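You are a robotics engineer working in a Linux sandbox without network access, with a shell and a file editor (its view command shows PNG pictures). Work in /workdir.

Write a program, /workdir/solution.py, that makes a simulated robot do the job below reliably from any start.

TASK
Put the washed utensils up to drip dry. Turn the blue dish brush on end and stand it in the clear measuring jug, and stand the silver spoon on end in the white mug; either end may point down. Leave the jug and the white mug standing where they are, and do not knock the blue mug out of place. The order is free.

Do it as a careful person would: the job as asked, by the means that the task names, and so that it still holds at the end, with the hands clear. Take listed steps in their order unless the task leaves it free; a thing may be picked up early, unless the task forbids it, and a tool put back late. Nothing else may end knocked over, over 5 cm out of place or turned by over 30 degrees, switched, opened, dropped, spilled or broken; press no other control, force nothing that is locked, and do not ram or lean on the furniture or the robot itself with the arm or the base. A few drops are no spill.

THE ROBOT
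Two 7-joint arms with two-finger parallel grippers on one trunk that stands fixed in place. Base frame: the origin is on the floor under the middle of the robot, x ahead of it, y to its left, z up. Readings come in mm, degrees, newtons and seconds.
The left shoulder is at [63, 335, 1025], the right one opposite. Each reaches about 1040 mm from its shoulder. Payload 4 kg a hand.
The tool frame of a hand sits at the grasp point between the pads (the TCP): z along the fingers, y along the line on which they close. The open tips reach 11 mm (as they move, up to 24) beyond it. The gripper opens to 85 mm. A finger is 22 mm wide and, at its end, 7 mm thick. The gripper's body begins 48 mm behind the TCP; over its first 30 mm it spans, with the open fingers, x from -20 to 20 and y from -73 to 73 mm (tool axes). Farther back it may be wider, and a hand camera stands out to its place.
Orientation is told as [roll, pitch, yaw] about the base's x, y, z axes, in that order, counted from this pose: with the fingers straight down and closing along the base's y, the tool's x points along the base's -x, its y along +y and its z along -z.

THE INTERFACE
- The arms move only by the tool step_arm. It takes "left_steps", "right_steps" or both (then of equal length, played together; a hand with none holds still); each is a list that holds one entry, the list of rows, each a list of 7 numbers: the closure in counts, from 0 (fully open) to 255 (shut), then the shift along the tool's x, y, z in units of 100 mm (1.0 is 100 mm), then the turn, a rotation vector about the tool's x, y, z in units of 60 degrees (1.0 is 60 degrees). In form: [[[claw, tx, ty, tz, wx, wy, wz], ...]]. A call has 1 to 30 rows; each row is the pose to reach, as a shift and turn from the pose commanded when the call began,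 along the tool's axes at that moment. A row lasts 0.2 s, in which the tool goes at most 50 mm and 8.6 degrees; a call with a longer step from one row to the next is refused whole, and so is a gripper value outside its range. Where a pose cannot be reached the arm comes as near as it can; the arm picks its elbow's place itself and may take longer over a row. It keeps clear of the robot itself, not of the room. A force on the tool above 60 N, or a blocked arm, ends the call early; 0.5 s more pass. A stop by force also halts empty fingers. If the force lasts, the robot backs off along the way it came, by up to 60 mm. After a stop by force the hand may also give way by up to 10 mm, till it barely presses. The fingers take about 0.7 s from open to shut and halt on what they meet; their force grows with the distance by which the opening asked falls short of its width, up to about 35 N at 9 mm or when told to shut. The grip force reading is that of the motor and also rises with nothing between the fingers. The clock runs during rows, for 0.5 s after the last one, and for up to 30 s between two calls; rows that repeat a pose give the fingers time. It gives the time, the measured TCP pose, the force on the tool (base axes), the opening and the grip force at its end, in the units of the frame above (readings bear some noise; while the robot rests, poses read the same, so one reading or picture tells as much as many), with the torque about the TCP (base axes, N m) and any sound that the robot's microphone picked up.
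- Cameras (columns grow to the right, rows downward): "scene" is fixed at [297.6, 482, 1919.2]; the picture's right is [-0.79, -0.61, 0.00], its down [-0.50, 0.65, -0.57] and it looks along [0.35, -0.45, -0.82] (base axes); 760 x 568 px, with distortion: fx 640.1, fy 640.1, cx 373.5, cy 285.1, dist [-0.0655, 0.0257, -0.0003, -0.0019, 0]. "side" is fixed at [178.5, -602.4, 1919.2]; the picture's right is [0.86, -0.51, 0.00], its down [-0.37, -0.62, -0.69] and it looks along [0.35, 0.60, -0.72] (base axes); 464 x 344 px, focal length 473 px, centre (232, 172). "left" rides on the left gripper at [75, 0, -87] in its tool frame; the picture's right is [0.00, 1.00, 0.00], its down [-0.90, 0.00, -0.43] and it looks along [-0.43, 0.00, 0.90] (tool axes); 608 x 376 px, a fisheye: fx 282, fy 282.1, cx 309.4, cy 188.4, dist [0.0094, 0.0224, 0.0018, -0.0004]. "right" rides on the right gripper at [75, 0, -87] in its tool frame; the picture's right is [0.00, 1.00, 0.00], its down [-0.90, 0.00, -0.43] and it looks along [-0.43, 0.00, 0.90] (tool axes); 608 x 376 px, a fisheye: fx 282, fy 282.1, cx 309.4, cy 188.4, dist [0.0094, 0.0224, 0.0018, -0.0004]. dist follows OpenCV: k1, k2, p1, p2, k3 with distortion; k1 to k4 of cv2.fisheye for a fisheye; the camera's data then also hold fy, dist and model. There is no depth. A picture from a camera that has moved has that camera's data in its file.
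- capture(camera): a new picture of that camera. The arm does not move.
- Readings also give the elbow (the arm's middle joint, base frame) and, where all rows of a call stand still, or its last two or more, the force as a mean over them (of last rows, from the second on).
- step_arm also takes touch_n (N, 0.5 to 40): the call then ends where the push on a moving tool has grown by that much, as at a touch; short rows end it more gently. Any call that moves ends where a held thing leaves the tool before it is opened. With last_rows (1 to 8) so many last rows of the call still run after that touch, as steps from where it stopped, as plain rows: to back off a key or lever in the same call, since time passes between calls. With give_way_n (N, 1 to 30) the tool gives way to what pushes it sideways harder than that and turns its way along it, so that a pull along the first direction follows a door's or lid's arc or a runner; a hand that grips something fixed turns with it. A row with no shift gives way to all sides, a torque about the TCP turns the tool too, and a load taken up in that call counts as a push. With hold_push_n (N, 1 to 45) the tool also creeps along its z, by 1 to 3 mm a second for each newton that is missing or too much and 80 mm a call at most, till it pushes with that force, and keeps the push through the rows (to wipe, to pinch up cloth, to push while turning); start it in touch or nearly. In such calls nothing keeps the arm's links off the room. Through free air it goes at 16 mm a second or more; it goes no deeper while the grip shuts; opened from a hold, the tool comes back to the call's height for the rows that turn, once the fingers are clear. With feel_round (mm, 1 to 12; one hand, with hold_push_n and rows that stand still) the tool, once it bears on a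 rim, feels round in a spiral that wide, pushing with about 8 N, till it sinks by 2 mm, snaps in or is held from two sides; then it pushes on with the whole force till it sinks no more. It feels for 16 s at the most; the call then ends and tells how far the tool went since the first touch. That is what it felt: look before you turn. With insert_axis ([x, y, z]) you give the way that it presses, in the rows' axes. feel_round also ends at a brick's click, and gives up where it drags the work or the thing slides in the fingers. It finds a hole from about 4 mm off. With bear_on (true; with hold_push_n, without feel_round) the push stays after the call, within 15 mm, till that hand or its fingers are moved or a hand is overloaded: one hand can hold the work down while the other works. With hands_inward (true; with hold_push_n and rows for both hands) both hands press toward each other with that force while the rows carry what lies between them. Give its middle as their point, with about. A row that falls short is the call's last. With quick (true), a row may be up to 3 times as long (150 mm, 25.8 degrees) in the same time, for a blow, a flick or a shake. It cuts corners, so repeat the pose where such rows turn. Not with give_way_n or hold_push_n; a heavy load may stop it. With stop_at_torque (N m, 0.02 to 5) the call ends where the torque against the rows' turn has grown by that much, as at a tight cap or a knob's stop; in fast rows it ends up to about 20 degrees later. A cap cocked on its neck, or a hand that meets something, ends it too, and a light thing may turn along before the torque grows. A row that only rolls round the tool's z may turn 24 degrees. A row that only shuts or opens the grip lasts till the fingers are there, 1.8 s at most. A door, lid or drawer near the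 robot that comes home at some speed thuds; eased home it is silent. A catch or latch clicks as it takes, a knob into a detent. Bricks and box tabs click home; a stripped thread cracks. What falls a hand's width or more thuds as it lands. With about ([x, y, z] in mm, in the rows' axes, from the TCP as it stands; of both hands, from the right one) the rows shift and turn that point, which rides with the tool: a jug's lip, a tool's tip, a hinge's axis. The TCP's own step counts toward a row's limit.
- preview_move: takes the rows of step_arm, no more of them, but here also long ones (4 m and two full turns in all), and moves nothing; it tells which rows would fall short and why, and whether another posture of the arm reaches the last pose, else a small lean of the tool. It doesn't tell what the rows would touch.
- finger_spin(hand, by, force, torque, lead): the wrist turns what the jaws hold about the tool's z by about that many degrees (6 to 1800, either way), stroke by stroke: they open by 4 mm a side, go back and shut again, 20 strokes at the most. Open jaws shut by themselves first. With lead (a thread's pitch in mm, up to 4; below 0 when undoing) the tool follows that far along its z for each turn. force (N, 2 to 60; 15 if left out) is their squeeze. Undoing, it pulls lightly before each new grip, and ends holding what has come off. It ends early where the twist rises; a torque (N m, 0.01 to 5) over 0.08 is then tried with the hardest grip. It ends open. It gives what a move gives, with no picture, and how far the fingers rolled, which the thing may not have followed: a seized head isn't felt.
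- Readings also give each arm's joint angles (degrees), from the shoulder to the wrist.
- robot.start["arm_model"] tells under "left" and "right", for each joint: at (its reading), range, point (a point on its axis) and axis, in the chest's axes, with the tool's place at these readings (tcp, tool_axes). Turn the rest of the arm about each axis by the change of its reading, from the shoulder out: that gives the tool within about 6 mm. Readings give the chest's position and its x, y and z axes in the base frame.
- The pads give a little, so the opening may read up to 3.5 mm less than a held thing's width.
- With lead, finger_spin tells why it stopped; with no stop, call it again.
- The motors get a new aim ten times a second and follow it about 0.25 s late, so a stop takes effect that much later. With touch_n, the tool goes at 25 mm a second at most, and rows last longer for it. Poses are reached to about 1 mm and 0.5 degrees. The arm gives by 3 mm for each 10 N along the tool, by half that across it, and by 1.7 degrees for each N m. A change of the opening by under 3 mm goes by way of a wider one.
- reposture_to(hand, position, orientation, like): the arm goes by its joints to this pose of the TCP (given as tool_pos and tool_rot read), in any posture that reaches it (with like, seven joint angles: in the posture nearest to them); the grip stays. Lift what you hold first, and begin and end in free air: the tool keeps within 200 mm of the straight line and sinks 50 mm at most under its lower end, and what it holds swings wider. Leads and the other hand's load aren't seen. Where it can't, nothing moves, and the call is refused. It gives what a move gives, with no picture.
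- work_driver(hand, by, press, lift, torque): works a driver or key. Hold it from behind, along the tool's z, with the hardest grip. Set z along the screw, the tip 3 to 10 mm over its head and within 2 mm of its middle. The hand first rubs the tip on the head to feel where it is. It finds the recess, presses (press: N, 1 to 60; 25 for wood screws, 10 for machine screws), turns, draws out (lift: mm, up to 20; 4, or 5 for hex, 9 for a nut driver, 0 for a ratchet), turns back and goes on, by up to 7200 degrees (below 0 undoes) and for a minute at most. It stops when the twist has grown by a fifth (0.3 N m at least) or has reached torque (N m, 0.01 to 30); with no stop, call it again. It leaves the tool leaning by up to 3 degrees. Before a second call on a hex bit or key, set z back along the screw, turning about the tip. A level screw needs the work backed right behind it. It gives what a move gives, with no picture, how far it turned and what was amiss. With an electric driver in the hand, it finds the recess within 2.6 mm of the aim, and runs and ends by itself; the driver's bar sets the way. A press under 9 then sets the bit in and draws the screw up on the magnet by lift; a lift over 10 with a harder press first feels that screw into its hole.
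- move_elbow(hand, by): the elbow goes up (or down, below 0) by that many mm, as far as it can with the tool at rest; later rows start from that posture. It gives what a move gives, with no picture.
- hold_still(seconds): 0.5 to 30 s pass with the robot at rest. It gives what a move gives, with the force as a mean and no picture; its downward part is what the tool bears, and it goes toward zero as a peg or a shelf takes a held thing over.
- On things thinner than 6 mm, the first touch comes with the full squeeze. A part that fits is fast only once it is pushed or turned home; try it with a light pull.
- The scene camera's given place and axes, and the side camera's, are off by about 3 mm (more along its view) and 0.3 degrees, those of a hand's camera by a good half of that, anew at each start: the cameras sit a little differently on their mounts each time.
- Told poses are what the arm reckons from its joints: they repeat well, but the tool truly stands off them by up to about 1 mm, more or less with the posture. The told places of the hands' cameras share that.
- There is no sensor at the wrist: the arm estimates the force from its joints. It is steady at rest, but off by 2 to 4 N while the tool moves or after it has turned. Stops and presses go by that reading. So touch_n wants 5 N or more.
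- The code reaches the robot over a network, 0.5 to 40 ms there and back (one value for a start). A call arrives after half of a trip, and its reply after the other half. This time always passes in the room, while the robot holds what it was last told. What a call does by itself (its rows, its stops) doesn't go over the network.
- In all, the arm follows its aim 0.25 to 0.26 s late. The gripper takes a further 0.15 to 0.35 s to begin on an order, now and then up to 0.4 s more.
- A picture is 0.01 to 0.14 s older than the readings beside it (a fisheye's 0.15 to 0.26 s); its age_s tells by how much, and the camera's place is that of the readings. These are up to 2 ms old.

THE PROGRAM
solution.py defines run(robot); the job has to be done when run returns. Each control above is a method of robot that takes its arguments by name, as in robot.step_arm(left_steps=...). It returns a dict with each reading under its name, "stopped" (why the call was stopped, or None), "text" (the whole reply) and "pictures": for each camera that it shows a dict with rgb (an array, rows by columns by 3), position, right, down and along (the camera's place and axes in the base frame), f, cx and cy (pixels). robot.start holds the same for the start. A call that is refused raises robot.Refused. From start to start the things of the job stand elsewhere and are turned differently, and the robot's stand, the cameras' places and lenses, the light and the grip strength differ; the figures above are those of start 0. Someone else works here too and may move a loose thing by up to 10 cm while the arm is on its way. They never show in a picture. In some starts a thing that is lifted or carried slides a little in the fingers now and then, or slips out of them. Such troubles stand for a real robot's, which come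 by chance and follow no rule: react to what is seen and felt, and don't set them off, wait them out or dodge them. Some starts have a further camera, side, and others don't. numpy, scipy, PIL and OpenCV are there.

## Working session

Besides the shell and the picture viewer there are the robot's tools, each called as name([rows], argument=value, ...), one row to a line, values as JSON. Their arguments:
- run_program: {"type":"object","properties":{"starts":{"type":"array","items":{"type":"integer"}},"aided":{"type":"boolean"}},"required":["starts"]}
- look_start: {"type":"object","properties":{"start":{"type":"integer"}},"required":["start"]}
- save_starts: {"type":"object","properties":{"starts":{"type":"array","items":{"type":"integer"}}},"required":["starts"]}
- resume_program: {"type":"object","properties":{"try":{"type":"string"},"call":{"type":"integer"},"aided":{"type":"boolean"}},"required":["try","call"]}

Start 0 reads:
time: 0.0
left_tool_pos: [349.0, 141.5, 1246.2]
left_tool_rot: [0.1, 0.0, 0.1]
left_contact_force: [0.0, 0.0, 0.0]
left_wrist_torque: [0.0, 0.0, 0.0]
left_gripper_width: 85.3
left_finger_force: 0.0
left_joint angles: [31.8, 7.1, -1.4, 61.8, 0.2, 111.1, 146.8]
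left_elbow: [107.0, 307.1, 1442.0]
right_tool_pos: [314.0, -570.9, 1246.0]
right_tool_rot: [0.0, 0.0, 0.0]
right_contact_force: [0.0, 0.0, 0.0]
right_wrist_torque: [0.0, 0.0, 0.0]
right_gripper_width: 85.3
right_finger_force: 0.1
right_joint angles: [-35.9, 7.6, 9.9, 61.3, -1.4, 111.2, -134.8]
right_elbow: [102.9, -368.0, 1441.9]
chest position: [0.1, 0.2, 1024.8]
chest axes: [[1.0, -0.0004, 0.0], [0.0004, 1.0, 0.0], [0.0, 0.0, 1.0]]
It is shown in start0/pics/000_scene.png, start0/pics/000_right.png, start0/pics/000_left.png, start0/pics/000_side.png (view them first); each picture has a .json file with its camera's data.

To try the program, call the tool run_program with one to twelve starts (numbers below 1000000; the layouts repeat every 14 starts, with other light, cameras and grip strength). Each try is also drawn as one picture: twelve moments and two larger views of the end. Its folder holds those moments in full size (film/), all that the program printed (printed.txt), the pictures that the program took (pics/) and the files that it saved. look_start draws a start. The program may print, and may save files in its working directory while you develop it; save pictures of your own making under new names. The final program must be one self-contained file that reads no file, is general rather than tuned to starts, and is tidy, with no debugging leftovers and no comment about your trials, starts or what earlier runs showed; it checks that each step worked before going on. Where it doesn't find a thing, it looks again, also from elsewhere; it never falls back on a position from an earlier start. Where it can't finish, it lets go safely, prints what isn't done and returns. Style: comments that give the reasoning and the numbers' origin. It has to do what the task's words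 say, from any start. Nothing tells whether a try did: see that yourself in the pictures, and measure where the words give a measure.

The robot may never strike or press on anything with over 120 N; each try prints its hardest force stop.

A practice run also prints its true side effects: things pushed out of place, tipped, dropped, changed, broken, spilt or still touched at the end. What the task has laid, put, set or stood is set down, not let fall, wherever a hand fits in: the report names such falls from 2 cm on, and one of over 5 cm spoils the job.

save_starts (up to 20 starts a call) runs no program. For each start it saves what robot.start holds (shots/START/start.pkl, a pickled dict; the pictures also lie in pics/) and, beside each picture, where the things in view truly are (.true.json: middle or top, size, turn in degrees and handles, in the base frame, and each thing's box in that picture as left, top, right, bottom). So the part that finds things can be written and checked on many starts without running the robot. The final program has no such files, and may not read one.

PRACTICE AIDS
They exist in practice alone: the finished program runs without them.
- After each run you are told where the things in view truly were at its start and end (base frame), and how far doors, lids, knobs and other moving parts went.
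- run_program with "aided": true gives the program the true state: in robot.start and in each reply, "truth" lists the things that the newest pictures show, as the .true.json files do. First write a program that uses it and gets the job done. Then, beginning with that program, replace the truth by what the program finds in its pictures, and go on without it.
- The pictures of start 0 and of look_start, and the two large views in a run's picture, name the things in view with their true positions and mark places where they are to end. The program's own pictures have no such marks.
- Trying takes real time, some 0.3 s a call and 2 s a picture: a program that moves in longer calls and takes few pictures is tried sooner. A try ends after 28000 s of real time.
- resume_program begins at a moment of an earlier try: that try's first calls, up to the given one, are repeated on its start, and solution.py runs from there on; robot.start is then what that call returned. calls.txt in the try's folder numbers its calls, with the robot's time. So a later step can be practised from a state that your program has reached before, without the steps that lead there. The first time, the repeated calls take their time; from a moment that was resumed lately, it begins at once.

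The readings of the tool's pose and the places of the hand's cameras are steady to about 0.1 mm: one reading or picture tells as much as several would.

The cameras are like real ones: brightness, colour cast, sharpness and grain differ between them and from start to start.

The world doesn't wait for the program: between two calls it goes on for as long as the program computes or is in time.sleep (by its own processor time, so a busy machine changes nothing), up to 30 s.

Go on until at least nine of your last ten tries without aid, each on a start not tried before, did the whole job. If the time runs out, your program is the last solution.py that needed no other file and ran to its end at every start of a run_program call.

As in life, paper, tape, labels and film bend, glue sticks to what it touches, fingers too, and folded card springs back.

```bash
cd /workdir; ls -laR . | head -50; cat start0/pics/*.json; nproc; free -g; python3 -c "import numpy, scipy, cv2, sys; print(numpy.__version__, scipy.__version__, cv2.__version__, sys.version)"; pip list 2>/dev/null
```

```text
.:
total 16
drwxr-xr-x  4 agent agent 4096 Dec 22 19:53 .
drwxr-xr-x 22 root  root  4096 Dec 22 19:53 ..
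drwxr-xr-x  2 agent agent 4096 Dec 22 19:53 pics
drwxr-xr-x  3 agent agent 4096 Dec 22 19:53 start0

./pics:
total 8
drwxr-xr-x 2 agent agent 4096 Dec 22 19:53 .
drwxr-xr-x 4 agent agent 4096 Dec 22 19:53 ..

./start0:
total 12
drwxr-xr-x 3 agent agent 4096 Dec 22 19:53 .
drwxr-xr-x 4 agent agent 4096 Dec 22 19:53 ..
drwxr-xr-x 2 agent agent 4096 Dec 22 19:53 pics

./start0/pics:
total 1396
drwxr-xr-x 2 agent agent   4096 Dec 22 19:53 .
drwxr-xr-x 3 agent agent   4096 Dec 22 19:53 ..
-rw-r--r-- 1 agent agent    269 Jan  1  1970 000_left.json
-rw-r--r-- 1 agent agent 273781 Jan  1  1970 000_left.png
-rw-r--r-- 1 agent agent    268 Jan  1  1970 000_right.json
-rw-r--r-- 1 agent agent 285710 Jan  1  1970 000_right.png
-rw-r--r-- 1 agent agent    275 Jan  1  1970 000_scene.json
-rw-r--r-- 1 agent agent 615761 Jan  1  1970 000_scene.png
-rw-r--r-- 1 agent agent    196 Jan  1  1970 000_side.json
-rw-r--r-- 1 agent agent 225017 Jan  1  1970 000_side.png
{"position": [273.8, 141.3, 1334.0], "right": [-0.0011, 1.0, 0.0019], "down": [0.9023, 0.0002, 0.4311], "along": [0.4311, 0.0022, -0.9023], "f": 282.0, "cx": 309.4, "cy": 188.4, "fy": 282.1, "dist": [0.0094, 0.0224, 0.0018, -0.0004], "model": "fisheye", "age_s": 0.236}{"position": [239.0, -571.1, 1333.6], "right": [0.001, 1.0, 0.0002], "down": [0.9021, -0.001, 0.4316], "along": [0.4316, -0.0003, -0.9021], "f": 282.0, "cx": 309.4, "cy": 188.4, "fy": 282.1, "dist": [0.0094, 0.0224, 0.0018, -0.0004], "model": "fisheye", "age_s": 0.24}{"position": [297.6, 482.0, 1919.2], "right": [-0.7905, -0.6125, 0.0], "down": [-0.504, 0.6505, -0.5682], "along": [0.348, -0.4491, -0.8229], "f": 640.1, "cx": 373.5, "cy": 285.1, "fy": 640.1, "dist": [-0.0655, 0.0257, -0.0003, -0.0019, 0], "model": "radial", "age_s": 0.098}{"position": [178.5, -602.4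, 1919.2], "right": [0.8593, -0.5115, 0.0], "down": [-0.3688, -0.6195, -0.6929], "along": [0.3545, 0.5954, -0.721], "f": 472.6, "cx": 232.0, "cy": 172.0, "age_s": 0.113}2
               total        used        free      shared  buff/cache   available
Mem:               3           0           3           0           0           3
Swap:              0           0           0
2.3.5 1.16.1 4.12.0 3.13.15 (main, Aug  5 2026, 12:25:43) [GCC 15.3.0]
```

View /workdir/start0/pics/000_scene.png

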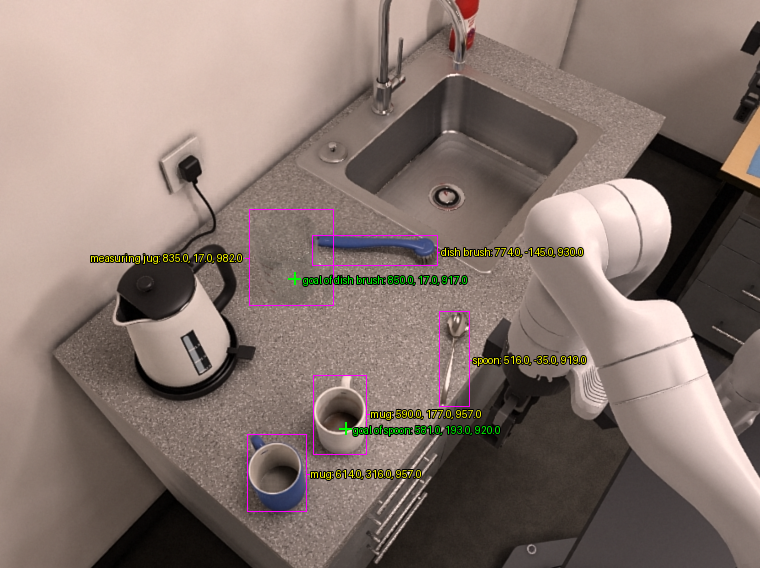

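View /workdir/start0/pics/000_right.png

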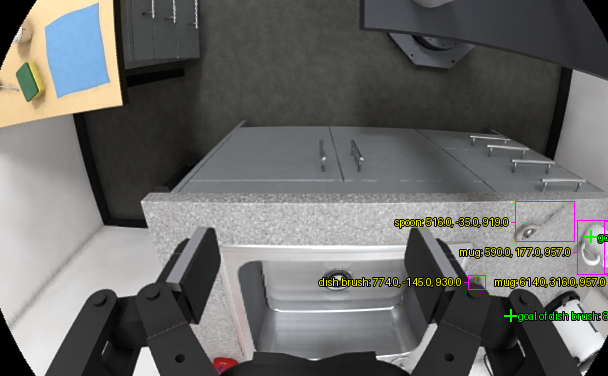

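View /workdir/start0/pics/000_left.png

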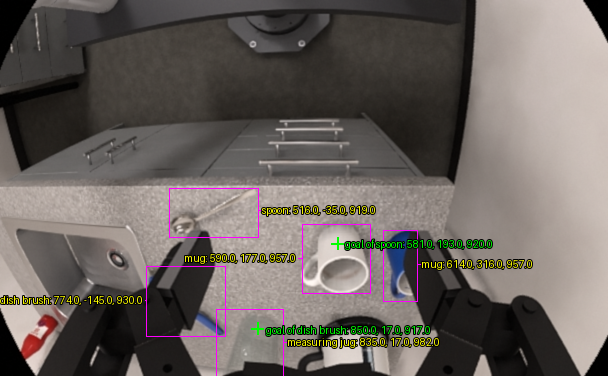

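View /workdir/start0/pics/000_side.png

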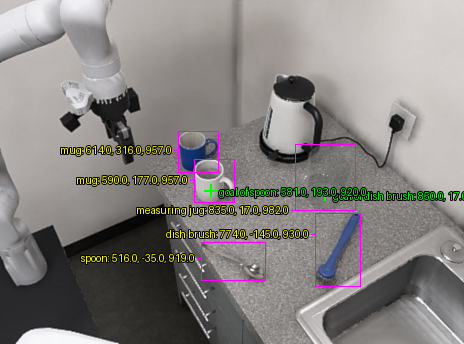

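save_starts(starts=[0,1,2,3,4,5,6,7,8,9,10,11,12,13,14,15,16,17,18,19])

```text
shots/0: start.pkl, pics/000_scene.true.json, pics/000_right.true.json, pics/000_left.true.json, pics/000_side.true.json
shots/1: start.pkl, pics/000_scene.true.json, pics/000_right.true.json, pics/000_left.true.json, pics/000_side.true.json
shots/2: start.pkl, pics/000_scene.true.json, pics/000_right.true.json, pics/000_left.true.json, pics/000_side.true.json
shots/3: start.pkl, pics/000_scene.true.json, pics/000_right.true.json, pics/000_left.true.json, pics/000_side.true.json
shots/4: start.pkl, pics/000_scene.true.json, pics/000_right.true.json, pics/000_left.true.json, pics/000_side.true.json
shots/5: start.pkl, pics/000_scene.true.json, pics/000_right.true.json, pics/000_left.true.json, pics/000_side.true.json
shots/6: start.pkl, pics/000_scene.true.json, pics/000_right.true.json, pics/000_left.true.json, pics/000_side.true.json
shots/7: start.pkl, pics/000_scene.true.json, pics/000_right.true.json, pics/000_left.true.json, pics/000_side.true.json
shots/8: start.pkl, pics/000_scene.true.json, pics/000_right.true.json, pics/000_left.true.json, pics/000_side.true.json
shots/9: start.pkl, pics/000_scene.true.json, pics/000_right.true.json, pics/000_left.true.json, pics/000_side.true.json
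shots/10: start.pkl, pics/000_scene.true.json, pics/000_right.true.json, pics/000_left.true.json, pics/000_side.true.json
shots/11: start.pkl, pics/000_scene.true.json, pics/000_right.true.json, pics/000_left.true.json, pics/000_side.true.json
shots/12: start.pkl, pics/000_scene.true.json, pics/000_right.true.json, pics/000_left.true.json, pics/000_side.true.json
shots/13: start.pkl, pics/000_scene.true.json, pics/000_right.true.json, pics/000_left.true.json, pics/000_side.true.json
shots/14: start.pkl, pics/000_scene.true.json, pics/000_right.true.json, pics/000_left.true.json, pics/000_side.true.json
shots/15: start.pkl, pics/000_scene.true.json, pics/000_right.true.json, pics/000_left.true.json, pics/000_side.true.json
shots/16: start.pkl, pics/000_scene.true.json, pics/000_right.true.json, pics/000_left.true.json, pics/000_side.true.json
shots/17: start.pkl, pics/000_scene.true.json, pics/000_right.true.json, pics/000_left.true.json, pics/000_side.true.json
shots/18: start.pkl, pics/000_scene.true.json, pics/000_right.true.json, pics/000_left.true.json, pics/000_side.true.json
shots/19: start.pkl, pics/000_scene.true.json, pics/000_right.true.json, pics/000_left.true.json, pics/000_side.true.json
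```

```bash
cd /workdir; ls shots/*/pics | head -40; cat shots/0/pics/000_scene.true.json; echo; python3 -c "
import pickle, pprint
s=pickle.load(open('shots/0/start.pkl','rb'))
for k,v in s.items():
    if k=='pictures':
        for c,p in v.items(): print(c,{a:(b.shape if hasattr(b,'shape') else b) for a,b in p.items()})
    else: print(k, v)
"
```

```text
shots/0/pics:
000_left.json
000_left.png
000_left.true.json
000_right.json
000_right.png
000_right.true.json
000_scene.json
000_scene.png
000_scene.true.json
000_side.json
000_side.png
000_side.true.json

shots/1/pics:
000_left.json
000_left.png
000_left.true.json
000_right.json
000_right.png
000_right.true.json
000_scene.json
000_scene.png
000_scene.true.json
000_side.json
000_side.png
000_side.true.json

shots/10/pics:
000_left.json
000_left.png
000_left.true.json
000_right.json
000_right.png
000_right.true.json
000_scene.json
000_scene.png
000_scene.true.json
000_side.json
000_side.png
{"time_s": 0.0, "things": [{"name": "dish brush", "centre": [774.0, -145.0, 930.0], "size": [250.0, 50.0, 39.0], "yaw": -151.0, "tilt": 0, "foot_top_z": [910.0, 949.0], "handles": [[831.0, -113.0, 923.0]], "box": [312, 235, 437, 265]}, {"name": "measuring jug", "centre": [835.0, 17.0, 982.0], "size": [173.0, 120.0, 145.0], "yaw": 180.0, "tilt": 0, "foot_top_z": [910.0, 1055.0], "handles": [[755.0, 17.0, 990.0]], "box": [249, 209, 333, 305]}, {"name": "spoon", "centre": [516.0, -35.0, 919.0], "size": [189.0, 39.0, 18.0], "yaw": -66.0, "tilt": 0, "foot_top_z": [910.0, 928.0], "handles": [[505.0, -11.0, 918.0]], "box": [439, 311, 469, 406]}, {"name": "mug", "centre": [590.0, 177.0, 957.0], "size": [116.0, 78.0, 95.0], "yaw": -60.0, "tilt": 0, "foot_top_z": [910.0, 1005.0], "handles": [[617.0, 131.0, 965.0]], "box": [313, 375, 366, 454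]}, {"name": "mug", "centre": [614.0, 316.0, 957.0], "size": [116.0, 78.0, 95.0], "yaw": -18.0, "tilt": 0, "foot_top_z": [910.0, 1005.0], "handles": [[665.0, 300.0, 965.0]], "box": [247, 434, 306, 511]}]}
stopped None
text time: 0.0
left_tool_pos: [349.0, 141.5, 1246.2]
left_tool_rot: [0.1, 0.0, 0.1]
left_contact_force: [0.0, 0.0, 0.0]
left_wrist_torque: [0.0, 0.0, 0.0]
left_gripper_width: 85.3
left_finger_force: 0.0
left_joint angles: [31.8, 7.1, -1.4, 61.8, 0.2, 111.1, 146.8]
left_elbow: [107.0, 307.1, 1442.0]
right_tool_pos: [314.0, -570.9, 1246.0]
right_tool_rot: [0.0, 0.0, 0.0]
right_contact_force: [0.0, 0.0, 0.0]
right_wrist_torque: [0.0, 0.0, 0.0]
right_gripper_width: 85.3
right_finger_force: 0.1
right_joint angles: [-35.9, 7.6, 9.9, 61.3, -1.4, 111.2, -134.8]
right_elbow: [102.9, -368.0, 1441.9]
chest position: [0.1, 0.2, 1024.8]
chest axes: [[1.0, -0.0004, 0.0], [0.0004, 1.0, 0.0], [0.0, 0.0, 1.0]]
time 0.0
left_tool_pos [349.0, 141.5, 1246.2]
left_tool_rot [0.1, 0.0, 0.1]
left_contact_force [0.0, 0.0, 0.0]
left_wrist_torque [0.0, 0.0, 0.0]
left_gripper_width 85.3
left_finger_force 0.0
left_joint angles [31.8, 7.1, -1.4, 61.8, 0.2, 111.1, 146.8]
left_elbow [107.0, 307.1, 1442.0]
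right_tool_pos [314.0, -570.9, 1246.0]
right_tool_rot [0.0, 0.0, 0.0]
right_contact_force [0.0, 0.0, 0.0]
right_wrist_torque [0.0, 0.0, 0.0]
right_gripper_width 85.3
right_finger_force 0.1
right_joint angles [-35.9, 7.6, 9.9, 61.3, -1.4, 111.2, -134.8]
right_elbow [102.9, -368.0, 1441.9]
chest position [0.1, 0.2, 1024.8]
chest axes [[1.0, -0.0004, 0.0], [0.0004, 1.0, 0.0], [0.0, 0.0, 1.0]]
scene {'position': (3,), 'right': (3,), 'down': (3,), 'along': (3,), 'f': 640.1, 'cx': 373.5, 'cy': 285.1, 'fy': 640.1, 'dist': (5,), 'model': 'radial', 'age_s': 0.098, 'rgb': (568, 760, 3)}
right {'position': (3,), 'right': (3,), 'down': (3,), 'along': (3,), 'f': 282.0, 'cx': 309.4, 'cy': 188.4, 'fy': 282.1, 'dist': (4,), 'model': 'fisheye', 'age_s': 0.24, 'rgb': (376, 608, 3)}
left {'position': (3,), 'right': (3,), 'down': (3,), 'along': (3,), 'f': 282.0, 'cx': 309.4, 'cy': 188.4, 'fy': 282.1, 'dist': (4,), 'model': 'fisheye', 'age_s': 0.236, 'rgb': (376, 608, 3)}
side {'position': (3,), 'right': (3,), 'down': (3,), 'along': (3,), 'f': 472.6, 'cx': 232.0, 'cy': 172.0, 'age_s': 0.113, 'rgb': (344, 464, 3)}
arm_model {'left': {'at': [31.83, 7.08, -1.38, 61.82, 0.24, 111.13, 146.78], 'range': [[-175.0, 175.0], [-126.0, 126.0], [-175.0, 175.0], [2.0, 145.0], [-175.0, 175.0], [-117.0, 117.0], [-175.0, 175.0]], 'point': [[60.0, 330.0, -128.4], [62.8, 334.6, 0.0], [88.2, 326.3, 208.8], [106.8, 307.3, 417.6], [266.2, 195.7, 492.6], [348.8, 141.5, 530.7], [348.7, 141.6, 363.3]], 'axis': [[0.0, 0.0, -1.0], [0.5273, 0.8497, 0.0], [0.1048, -0.065, 0.9924], [0.5475, 0.8368, -0.003], [0.7813, -0.5099, 0.3599], [0.5462, 0.8377, 0.001], [0.0, 0.0012, -1.0]], 'slides': [False, False, False, False, False, False, False], 'tcp': [348.7, 141.7, 221.2], 'tool_axes': [[-1.0, -0.0019, 0.0], [-0.0019, 1.0, 0.0012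], [0.0, 0.0012, -1.0]]}, 'right': {'at': [-35.88, 7.6, 9.91, 61.25, -1.41, 111.23, -134.83], 'range': [[-175.0, 175.0], [-126.0, 126.0], [-175.0, 175.0], [2.0, 145.0], [-175.0, 175.0], [-117.0, 117.0], [-175.0, 175.0]], 'point': [[60.0, -330.0, -128.4], [56.9, -334.4, 0.0], [75.7, -355.8, 208.5], [102.8, -367.7, 416.9], [244.2, -501.0, 492.3], [313.9, -571.0, 530.7], [314.1, -570.9, 363.3]], 'axis': [[0.0, 0.0, 1.0], [0.5861, 0.8103, 0.0], [-0.1071, 0.0775, -0.9912], [0.7155, 0.6983, -0.0227], [-0.6568, 0.6612, -0.3626], [0.7094, 0.7048, 0.0002], [-0.0005, 0.0002, 1.0]], 'slides': [False, False, False, False, False, False, False], 'tcp': [314.2, -570.9, 221.2], 'tool_axes': [[-1.0, 0.0002, -0.0005], [0.0002, 1.0, -0.0002], [0.0005, -0.0002, -1.0]]}}
```

```bash
cd /workdir; cat > mont.py <<'E'
import sys, cv2, numpy as np
def montage(ims, cols, out, scale=1.0):
    ims=[cv2.resize(i,None,fx=scale,fy=scale,interpolation=cv2.INTER_AREA if scale<1 else cv2.INTER_CUBIC) for i in ims]
    h=max(i.shape[0] for i in ims); w=max(i.shape[1] for i in ims)
    rows=(len(ims)+cols-1)//cols
    M=np.zeros((rows*h,cols*w,3),np.uint8)
    for k,i in enumerate(ims):
        if i.ndim==2: i=cv2.cvtColor(i,cv2.COLOR_GRAY2BGR)
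        M[k//cols*h:k//cols*h+i.shape[0],k%cols*w:k%cols*w+i.shape[1]]=i
    cv2.imwrite(out,M)
if __name__=='__main__':
    out=sys.argv[1]; cols=int(sys.argv[2]); sc=float(sys.argv[3])
    montage([cv2.imread(f) for f in sys.argv[4:]],cols,out,sc)
E
mkdir -p v; python3 mont.py v/a.png 3 0.85 shots/{1,2,3,4,5,6}/pics/000_scene.png;python3 mont.py v/b.png 3 0.85 shots/{7,8,9,10,11,12}/pics/000_scene.png; python3 mont.py v/c.png 3 0.85 shots/{13,14,15,16,17,0}/pics/000_scene.png
```

```text
(no output)
```

View /workdir/v/a.png

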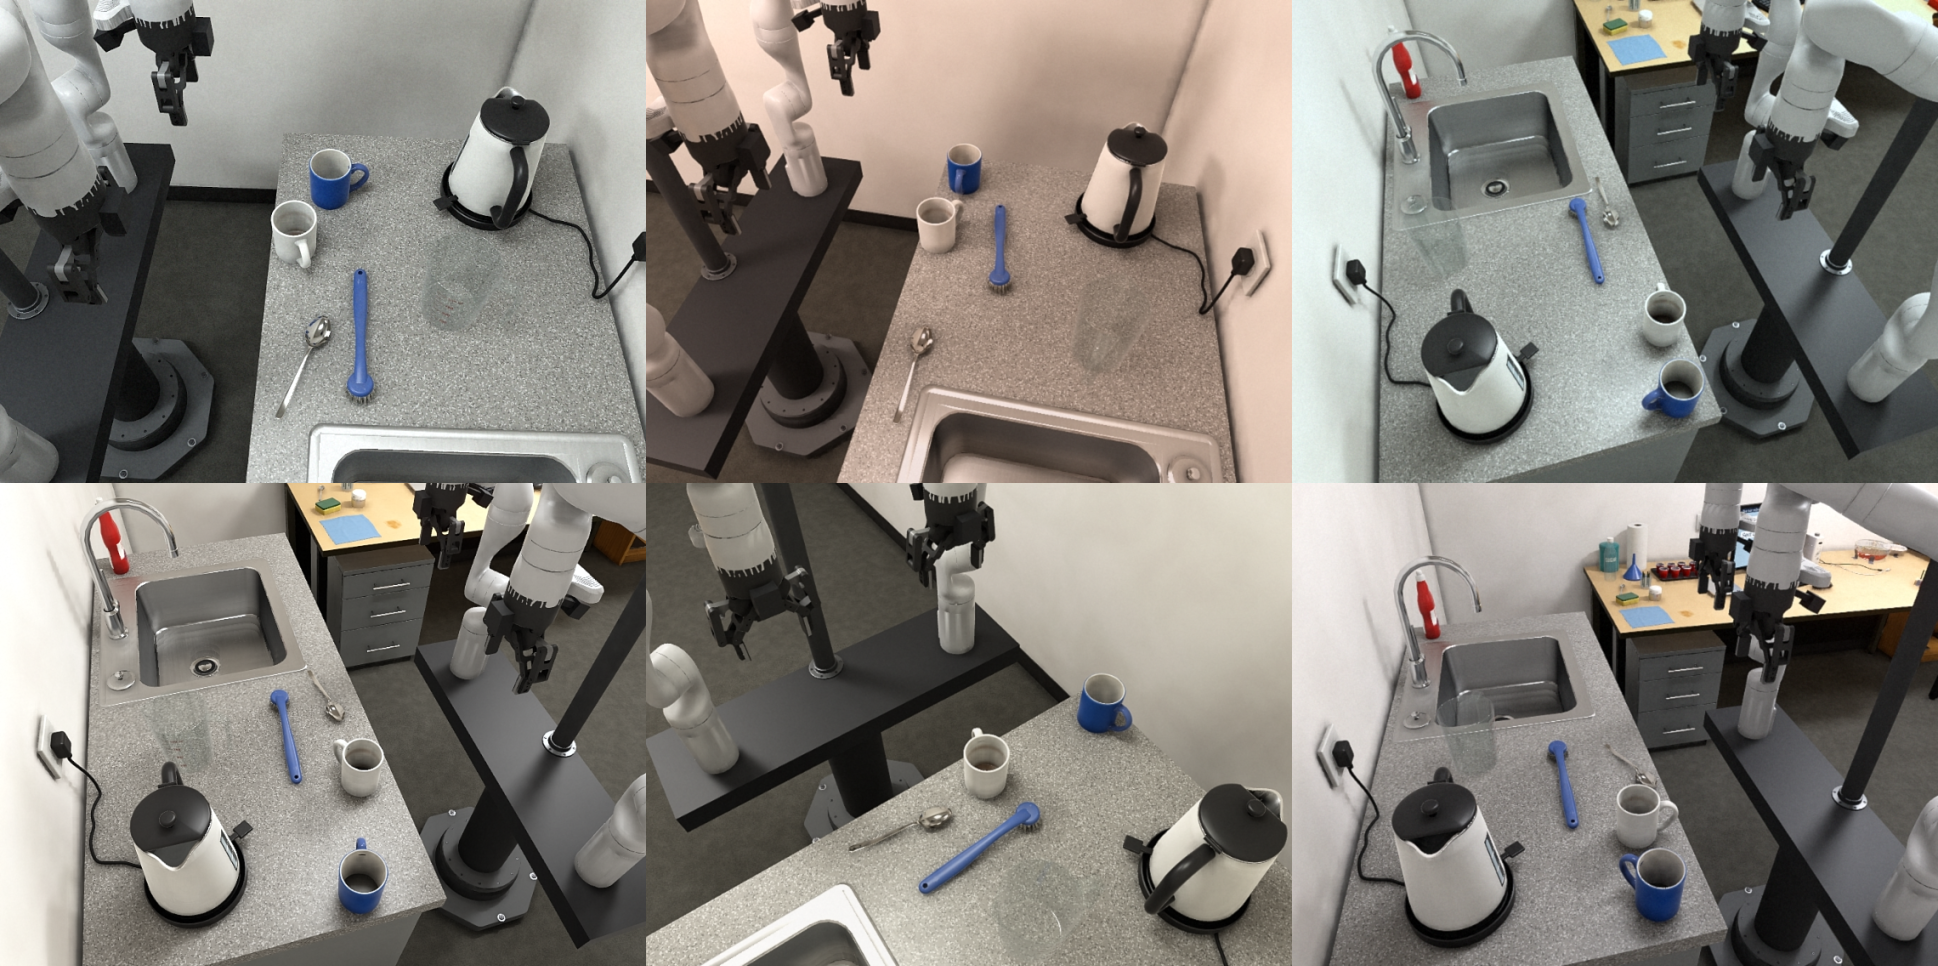

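View /workdir/v/b.png

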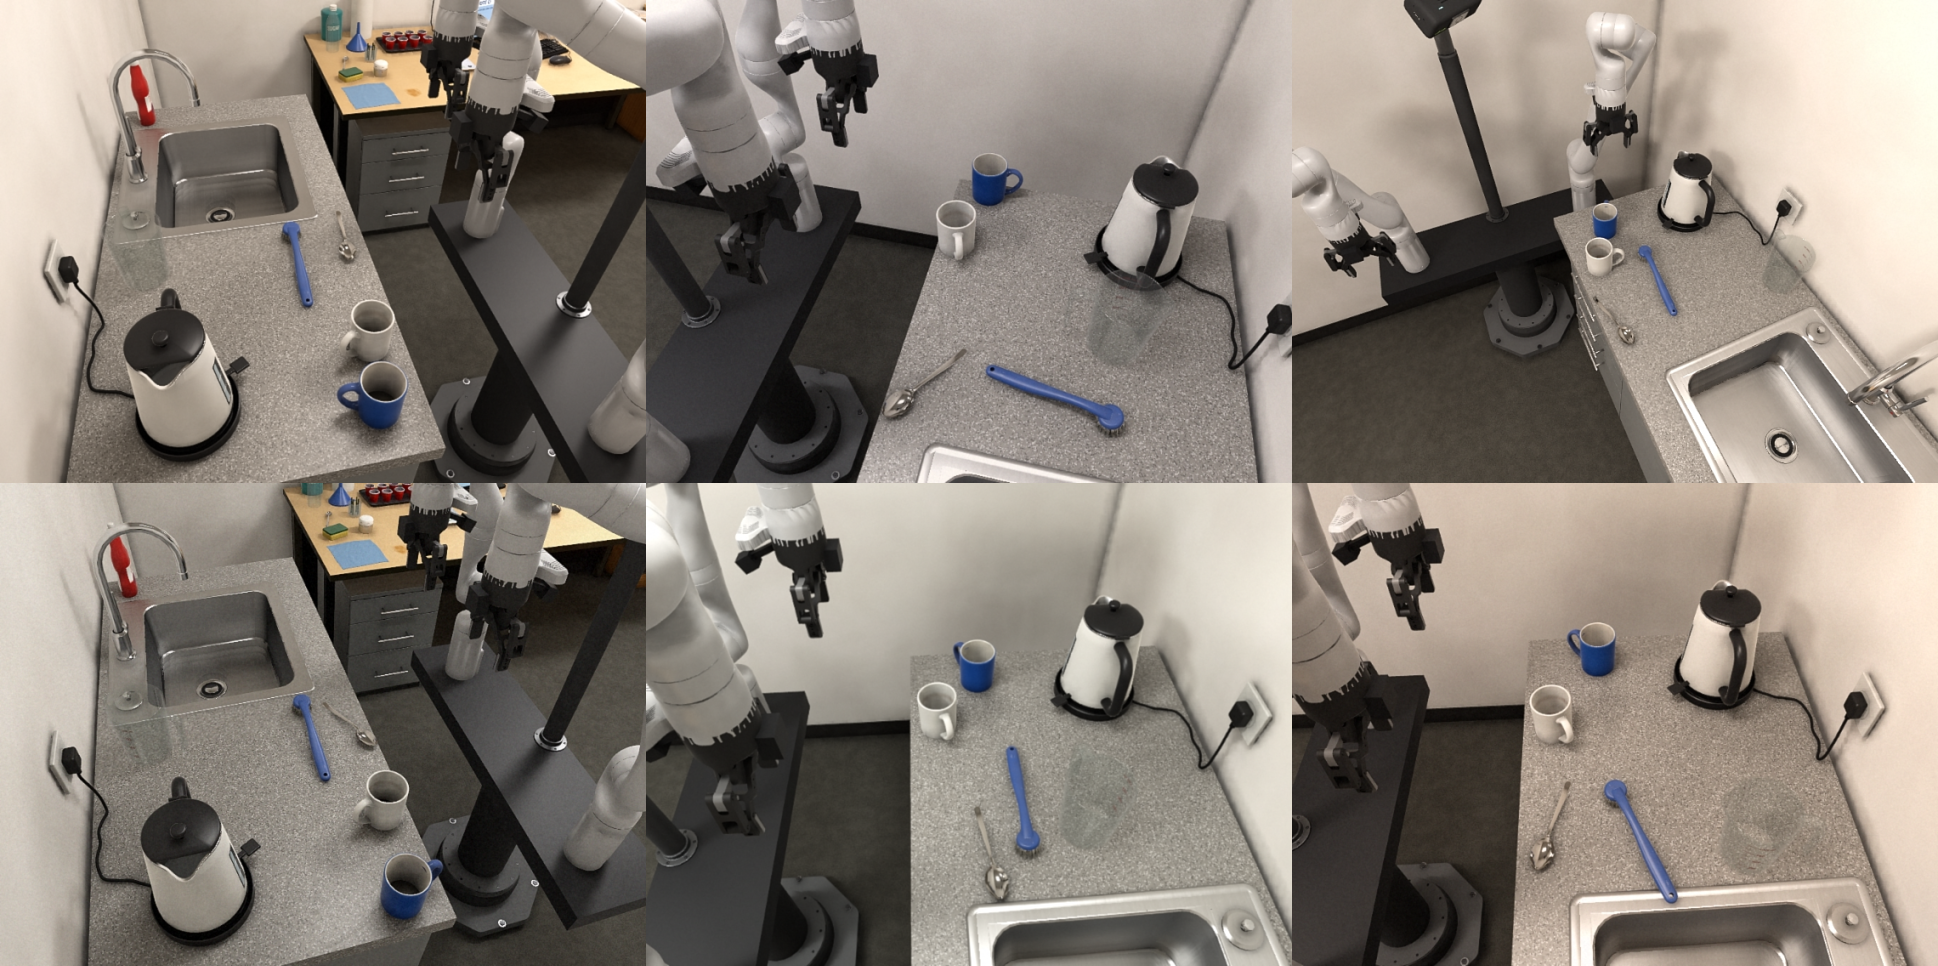

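View /workdir/v/c.png

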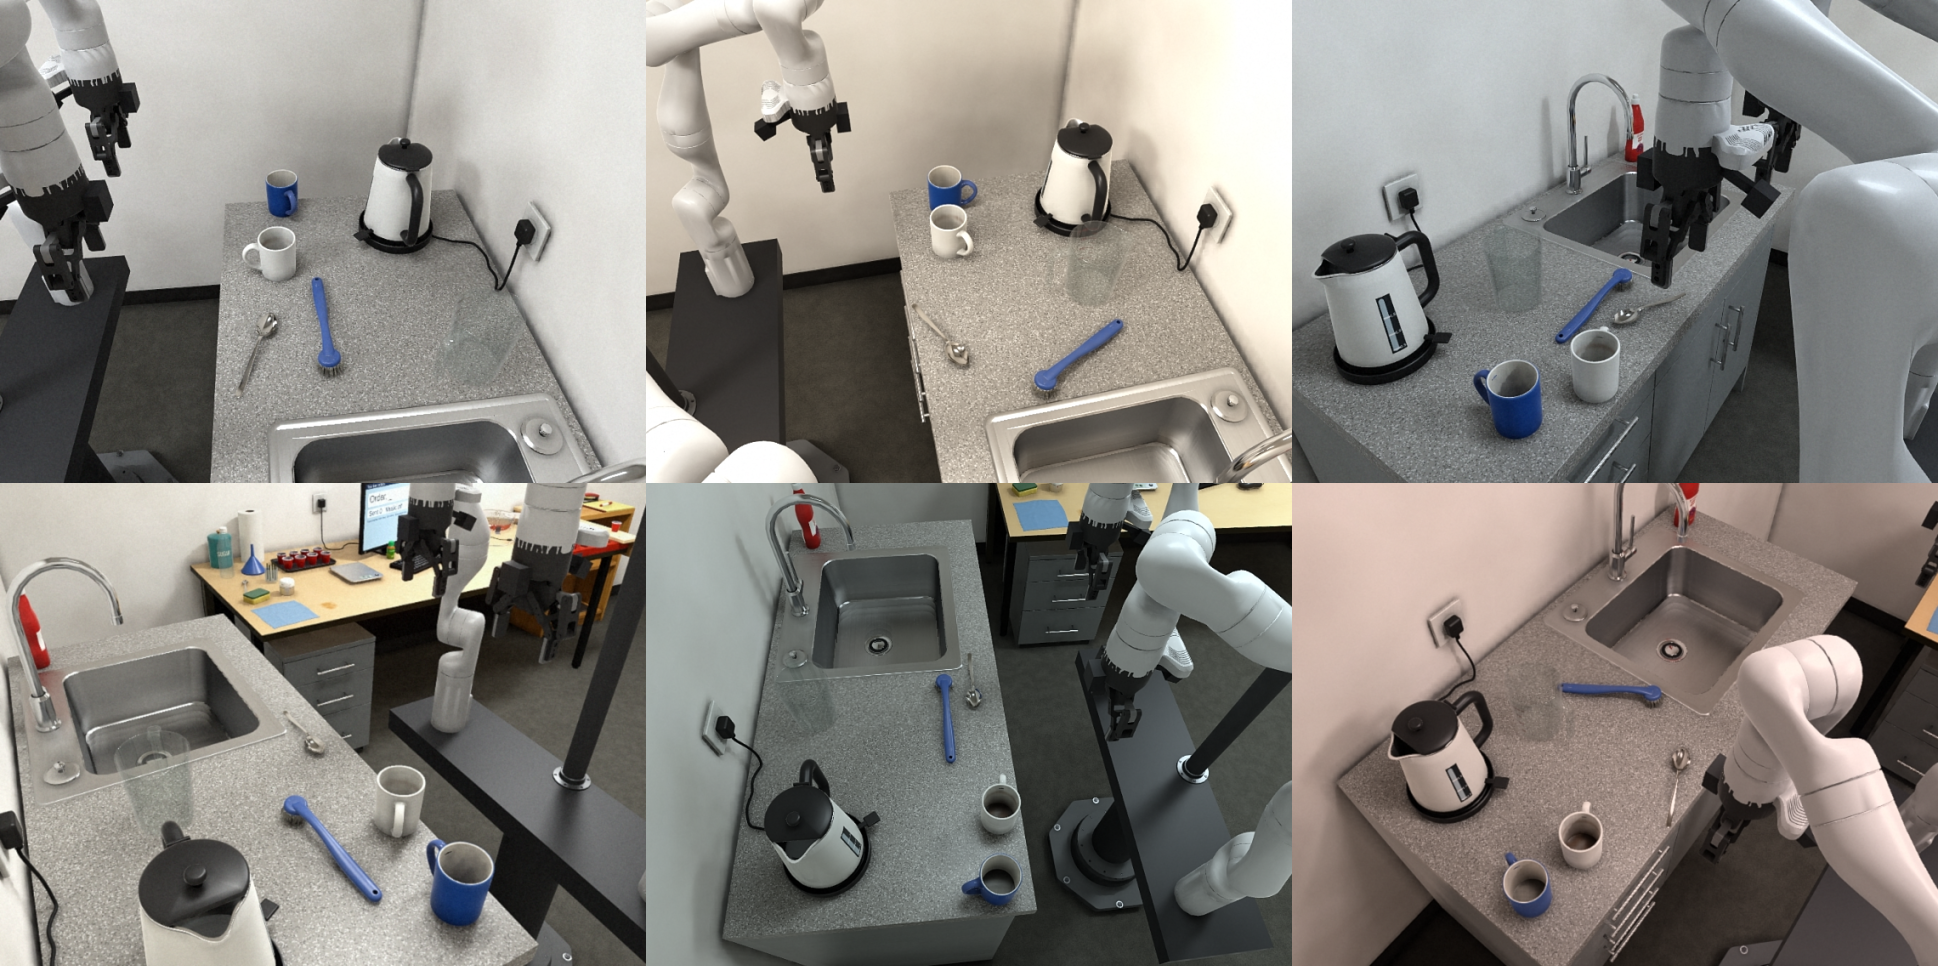

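```bash
cd /workdir; python3 -c "
import pickle, json, glob
for i in range(20):
    s=pickle.load(open(f'shots/{i}/start.pkl','rb'))
    print(i, s['left_tool_pos'], s['right_tool_pos'], list(s['pictures']), s['pictures']['scene']['position'], s['chest position'])
    seen={}
    for f in glob.glob(f'shots/{i}/pics/*.true.json'):
        for t in json.load(open(f))['things']:
            seen[(t['name'],tuple(t['centre']))]=t
    for k in sorted(seen):
        t=seen[k]; print('    ',t['name'],t['centre'],t['size'],t['yaw'],t['foot_top_z'],t.get('handles'))
"
```

```text
0 [349.0, 141.5, 1246.2] [314.0, -570.9, 1246.0] ['scene', 'right', 'left', 'side'] [ 297.6  482.  1919.2] [0.1, 0.2, 1024.8]
     dish brush [774.0, -145.0, 930.0] [250.0, 50.0, 39.0] -151.0 [910.0, 949.0] [[831.0, -113.0, 923.0]]
     measuring jug [835.0, 17.0, 982.0] [173.0, 120.0, 145.0] 180.0 [910.0, 1055.0] [[755.0, 17.0, 990.0]]
     mug [590.0, 177.0, 957.0] [116.0, 78.0, 95.0] -60.0 [910.0, 1005.0] [[617.0, 131.0, 965.0]]
     mug [614.0, 316.0, 957.0] [116.0, 78.0, 95.0] -18.0 [910.0, 1005.0] [[665.0, 300.0, 965.0]]
     spoon [516.0, -35.0, 919.0] [189.0, 39.0, 18.0] -66.0 [910.0, 928.0] [[505.0, -11.0, 918.0]]
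1 [365.7, 87.9, 1245.9] [323.0, -191.9, 1246.1] ['scene', 'right', 'left', 'side'] [ 584.4 -517.7 1796.7] [-0.1, 0.0, 1024.7]
     dish brush [639.0, -120.0, 930.0] [250.0, 50.0, 39.0] -90.0 [910.0, 949.0] [[638.0, -55.0, 923.0]]
     measuring jug [808.0, -64.0, 982.0] [173.0, 120.0, 145.0] -28.0 [910.0, 1055.0] [[879.0, -102.0, 990.0]]
     mug [523.0, 36.0, 957.0] [116.0, 78.0, 95.0] -69.0 [910.0, 1005.0] [[543.0, -14.0, 965.0]]
     mug [595.0, 183.0, 957.0] [116.0, 78.0, 95.0] 9.0 [910.0, 1005.0] [[648.0, 191.0, 965.0]]
     spoon [544.0, -182.0, 919.0] [189.0, 39.0, 18.0] 69.0 [910.0, 928.0] [[534.0, -207.0, 918.0]]
2 [350.9, 135.8, 1245.9] [311.2, -211.6, 1245.3] ['scene', 'right', 'left', 'side'] [ 709.1 -639.4 1742.8] [-0.1, -0.0, 1024.8]
     dish brush [648.0, 58.0, 930.0] [250.0, 50.0, 39.0] -82.0 [910.0, 949.0] [[638.0, 122.0, 923.0]]
     measuring jug [859.0, -160.0, 982.0] [173.0, 120.0, 145.0] -104.0 [910.0, 1055.0] [[840.0, -238.0, 990.0]]
     mug [522.0, 68.0, 957.0] [116.0, 78.0, 95.0] 54.0 [910.0, 1005.0] [[553.0, 112.0, 965.0]]
     mug [533.0, 224.0, 957.0] [116.0, 78.0, 95.0] -90.0 [910.0, 1005.0] [[533.0, 170.0, 965.0]]
     spoon [538.0, -262.0, 919.0] [189.0, 39.0, 18.0] 88.0 [910.0, 928.0] [[537.0, -289.0, 918.0]]
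3 [354.3, 126.7, 1246.1] [338.1, -164.8, 1245.9] ['scene', 'right', 'left', 'side'] [ 756.9  592.8 1810.6] [0.1, -0.2, 1024.9]
     dish brush [616.0, -120.0, 930.0] [250.0, 50.0, 39.0] -90.0 [910.0, 949.0] [[615.0, -55.0, 923.0]]
     measuring jug [946.0, -172.0, 982.0] [173.0, 120.0, 145.0] -64.0 [910.0, 1055.0] [[981.0, -244.0, 990.0]]
     mug [519.0, 133.0, 957.0] [116.0, 78.0, 95.0] -102.0 [910.0, 1005.0] [[508.0, 81.0, 965.0]]
     mug [561.0, 300.0, 957.0] [116.0, 78.0, 95.0] 10.0 [910.0, 1005.0] [[614.0, 309.0, 965.0]]
     spoon [541.0, -235.0, 919.0] [189.0, 39.0, 18.0] 88.0 [910.0, 928.0] [[540.0, -262.0, 918.0]]
4 [349.4, 139.2, 1245.8] [319.2, -199.2, 1245.7] ['scene', 'right', 'left', 'side'] [ 779.9  603.5 1768.2] [-0.1, 0.0, 1024.8]
     dish brush [662.0, -77.0, 930.0] [250.0, 50.0, 39.0] -93.0 [910.0, 949.0] [[665.0, -12.0, 923.0]]
     measuring jug [859.0, -78.0, 982.0] [173.0, 120.0, 145.0] 160.0 [910.0, 1055.0] [[783.0, -52.0, 990.0]]
     mug [552.0, 60.0, 957.0] [116.0, 78.0, 95.0] -60.0 [910.0, 1005.0] [[579.0, 14.0, 965.0]]
     mug [612.0, 283.0, 957.0] [116.0, 78.0, 95.0] -107.0 [910.0, 1005.0] [[597.0, 231.0, 965.0]]
     spoon [548.0, -177.0, 919.0] [189.0, 39.0, 18.0] 98.0 [910.0, 928.0] [[552.0, -203.0, 918.0]]
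5 [353.0, 130.8, 1246.0] [339.9, -161.0, 1245.9] ['scene', 'right', 'left', 'side'] [ 960.7 -263.2 1804.9] [-0.1, -0.1, 1024.9]
     dish brush [646.0, -9.0, 930.0] [250.0, 50.0, 39.0] 91.0 [910.0, 949.0] [[648.0, -74.0, 923.0]]
     measuring jug [805.0, -11.0, 982.0] [173.0, 120.0, 145.0] 75.0 [910.0, 1055.0] [[826.0, 66.0, 990.0]]
     mug [520.0, 81.0, 957.0] [116.0, 78.0, 95.0] 160.0 [910.0, 1005.0] [[470.0, 99.0, 965.0]]
     mug [562.0, 345.0, 957.0] [116.0, 78.0, 95.0] 4.0 [910.0, 1005.0] [[615.0, 349.0, 965.0]]
     spoon [539.0, -107.0, 919.0] [189.0, 39.0, 18.0] 77.0 [910.0, 928.0] [[533.0, -133.0, 918.0]]
6 [363.6, 95.2, 1246.7] [321.9, -194.4, 1246.3] ['scene', 'right', 'left', 'side'] [ 747.9  716.6 1628.6] [-0.1, -0.0, 1024.5]
     dish brush [680.0, -39.0, 930.0] [250.0, 50.0, 39.0] -90.0 [910.0, 949.0] [[679.0, 26.0, 923.0]]
     measuring jug [861.0, -175.0, 982.0] [173.0, 120.0, 145.0] -106.0 [910.0, 1055.0] [[839.0, -253.0, 990.0]]
     mug [546.0, 128.0, 957.0] [116.0, 78.0, 95.0] 168.0 [910.0, 1005.0] [[493.0, 139.0, 965.0]]
     mug [581.0, 265.0, 957.0] [116.0, 78.0, 95.0] -46.0 [910.0, 1005.0] [[618.0, 226.0, 965.0]]
     spoon [528.0, -68.0, 919.0] [189.0, 39.0, 18.0] 111.0 [910.0, 928.0] [[537.0, -93.0, 918.0]]
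7 [369.8, 65.3, 1246.4] [320.9, -196.4, 1245.7] ['scene', 'right', 'left', 'side'] [ 757.3  664.8 1725.2] [0.1, 0.0, 1024.7]
     dish brush [641.0, -120.0, 930.0] [250.0, 50.0, 39.0] -90.0 [910.0, 949.0] [[640.0, -55.0, 923.0]]
     measuring jug [983.0, -173.0, 982.0] [173.0, 120.0, 145.0] -72.0 [910.0, 1055.0] [[1008.0, -250.0, 990.0]]
     mug [558.0, 133.0, 957.0] [116.0, 78.0, 95.0] 27.0 [910.0, 1005.0] [[606.0, 157.0, 965.0]]
     mug [580.0, 257.0, 957.0] [116.0, 78.0, 95.0] -9.0 [910.0, 1005.0] [[633.0, 248.0, 965.0]]
     spoon [516.0, -198.0, 919.0] [189.0, 39.0, 18.0] 85.0 [910.0, 928.0] [[514.0, -224.0, 918.0]]
8 [350.9, 135.4, 1245.9] [349.6, -140.2, 1246.1] ['scene', 'right', 'left', 'side'] [ 685.2 -510.1 1764.2] [0.0, 0.0, 1024.9]
     dish brush [754.0, -107.0, 930.0] [250.0, 50.0, 39.0] -13.0 [910.0, 949.0] [[691.0, -93.0, 923.0]]
     measuring jug [835.0, 29.0, 982.0] [173.0, 120.0, 145.0] 180.0 [910.0, 1055.0] [[755.0, 29.0, 990.0]]
     mug [517.0, 179.0, 957.0] [116.0, 78.0, 95.0] -72.0 [910.0, 1005.0] [[533.0, 128.0, 965.0]]
     mug [567.0, 360.0, 957.0] [116.0, 78.0, 95.0] 4.0 [910.0, 1005.0] [[620.0, 364.0, 965.0]]
     spoon [534.0, -125.0, 919.0] [189.0, 39.0, 18.0] -124.0 [910.0, 928.0] [[549.0, -103.0, 918.0]]
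9 [318.5, 331.5, 1245.9] [374.2, -335.5, 1129.5] ['scene', 'right', 'left', 'side'] [1130.3  -12.7 1940.1] [0.0, -0.1, 1024.8]
     dish brush [567.0, 377.0, 930.0] [250.0, 50.0, 39.0] 177.0 [910.0, 949.0] [[632.0, 374.0, 923.0]]
     kettle [383.0, 590.0, 1024.0] [219.0, 156.0, 196.0] 0.0 [926.0, 1122.0] [[477.0, 590.0, 1039.0]]
     kettle base [352.0, 590.0, 921.0] [179.0, 179.0, 23.0] 0.0 [910.0, 933.0] NoneTraceback (most recent call last):
  File "<string>", line 11, in <module>
    t=seen[k]; print('    ',t['name'],t['centre'],t['size'],t['yaw'],t['foot_top_z'],t.get('handles'))
                                                  ~^^^^^^^^
KeyError: 'size'
```

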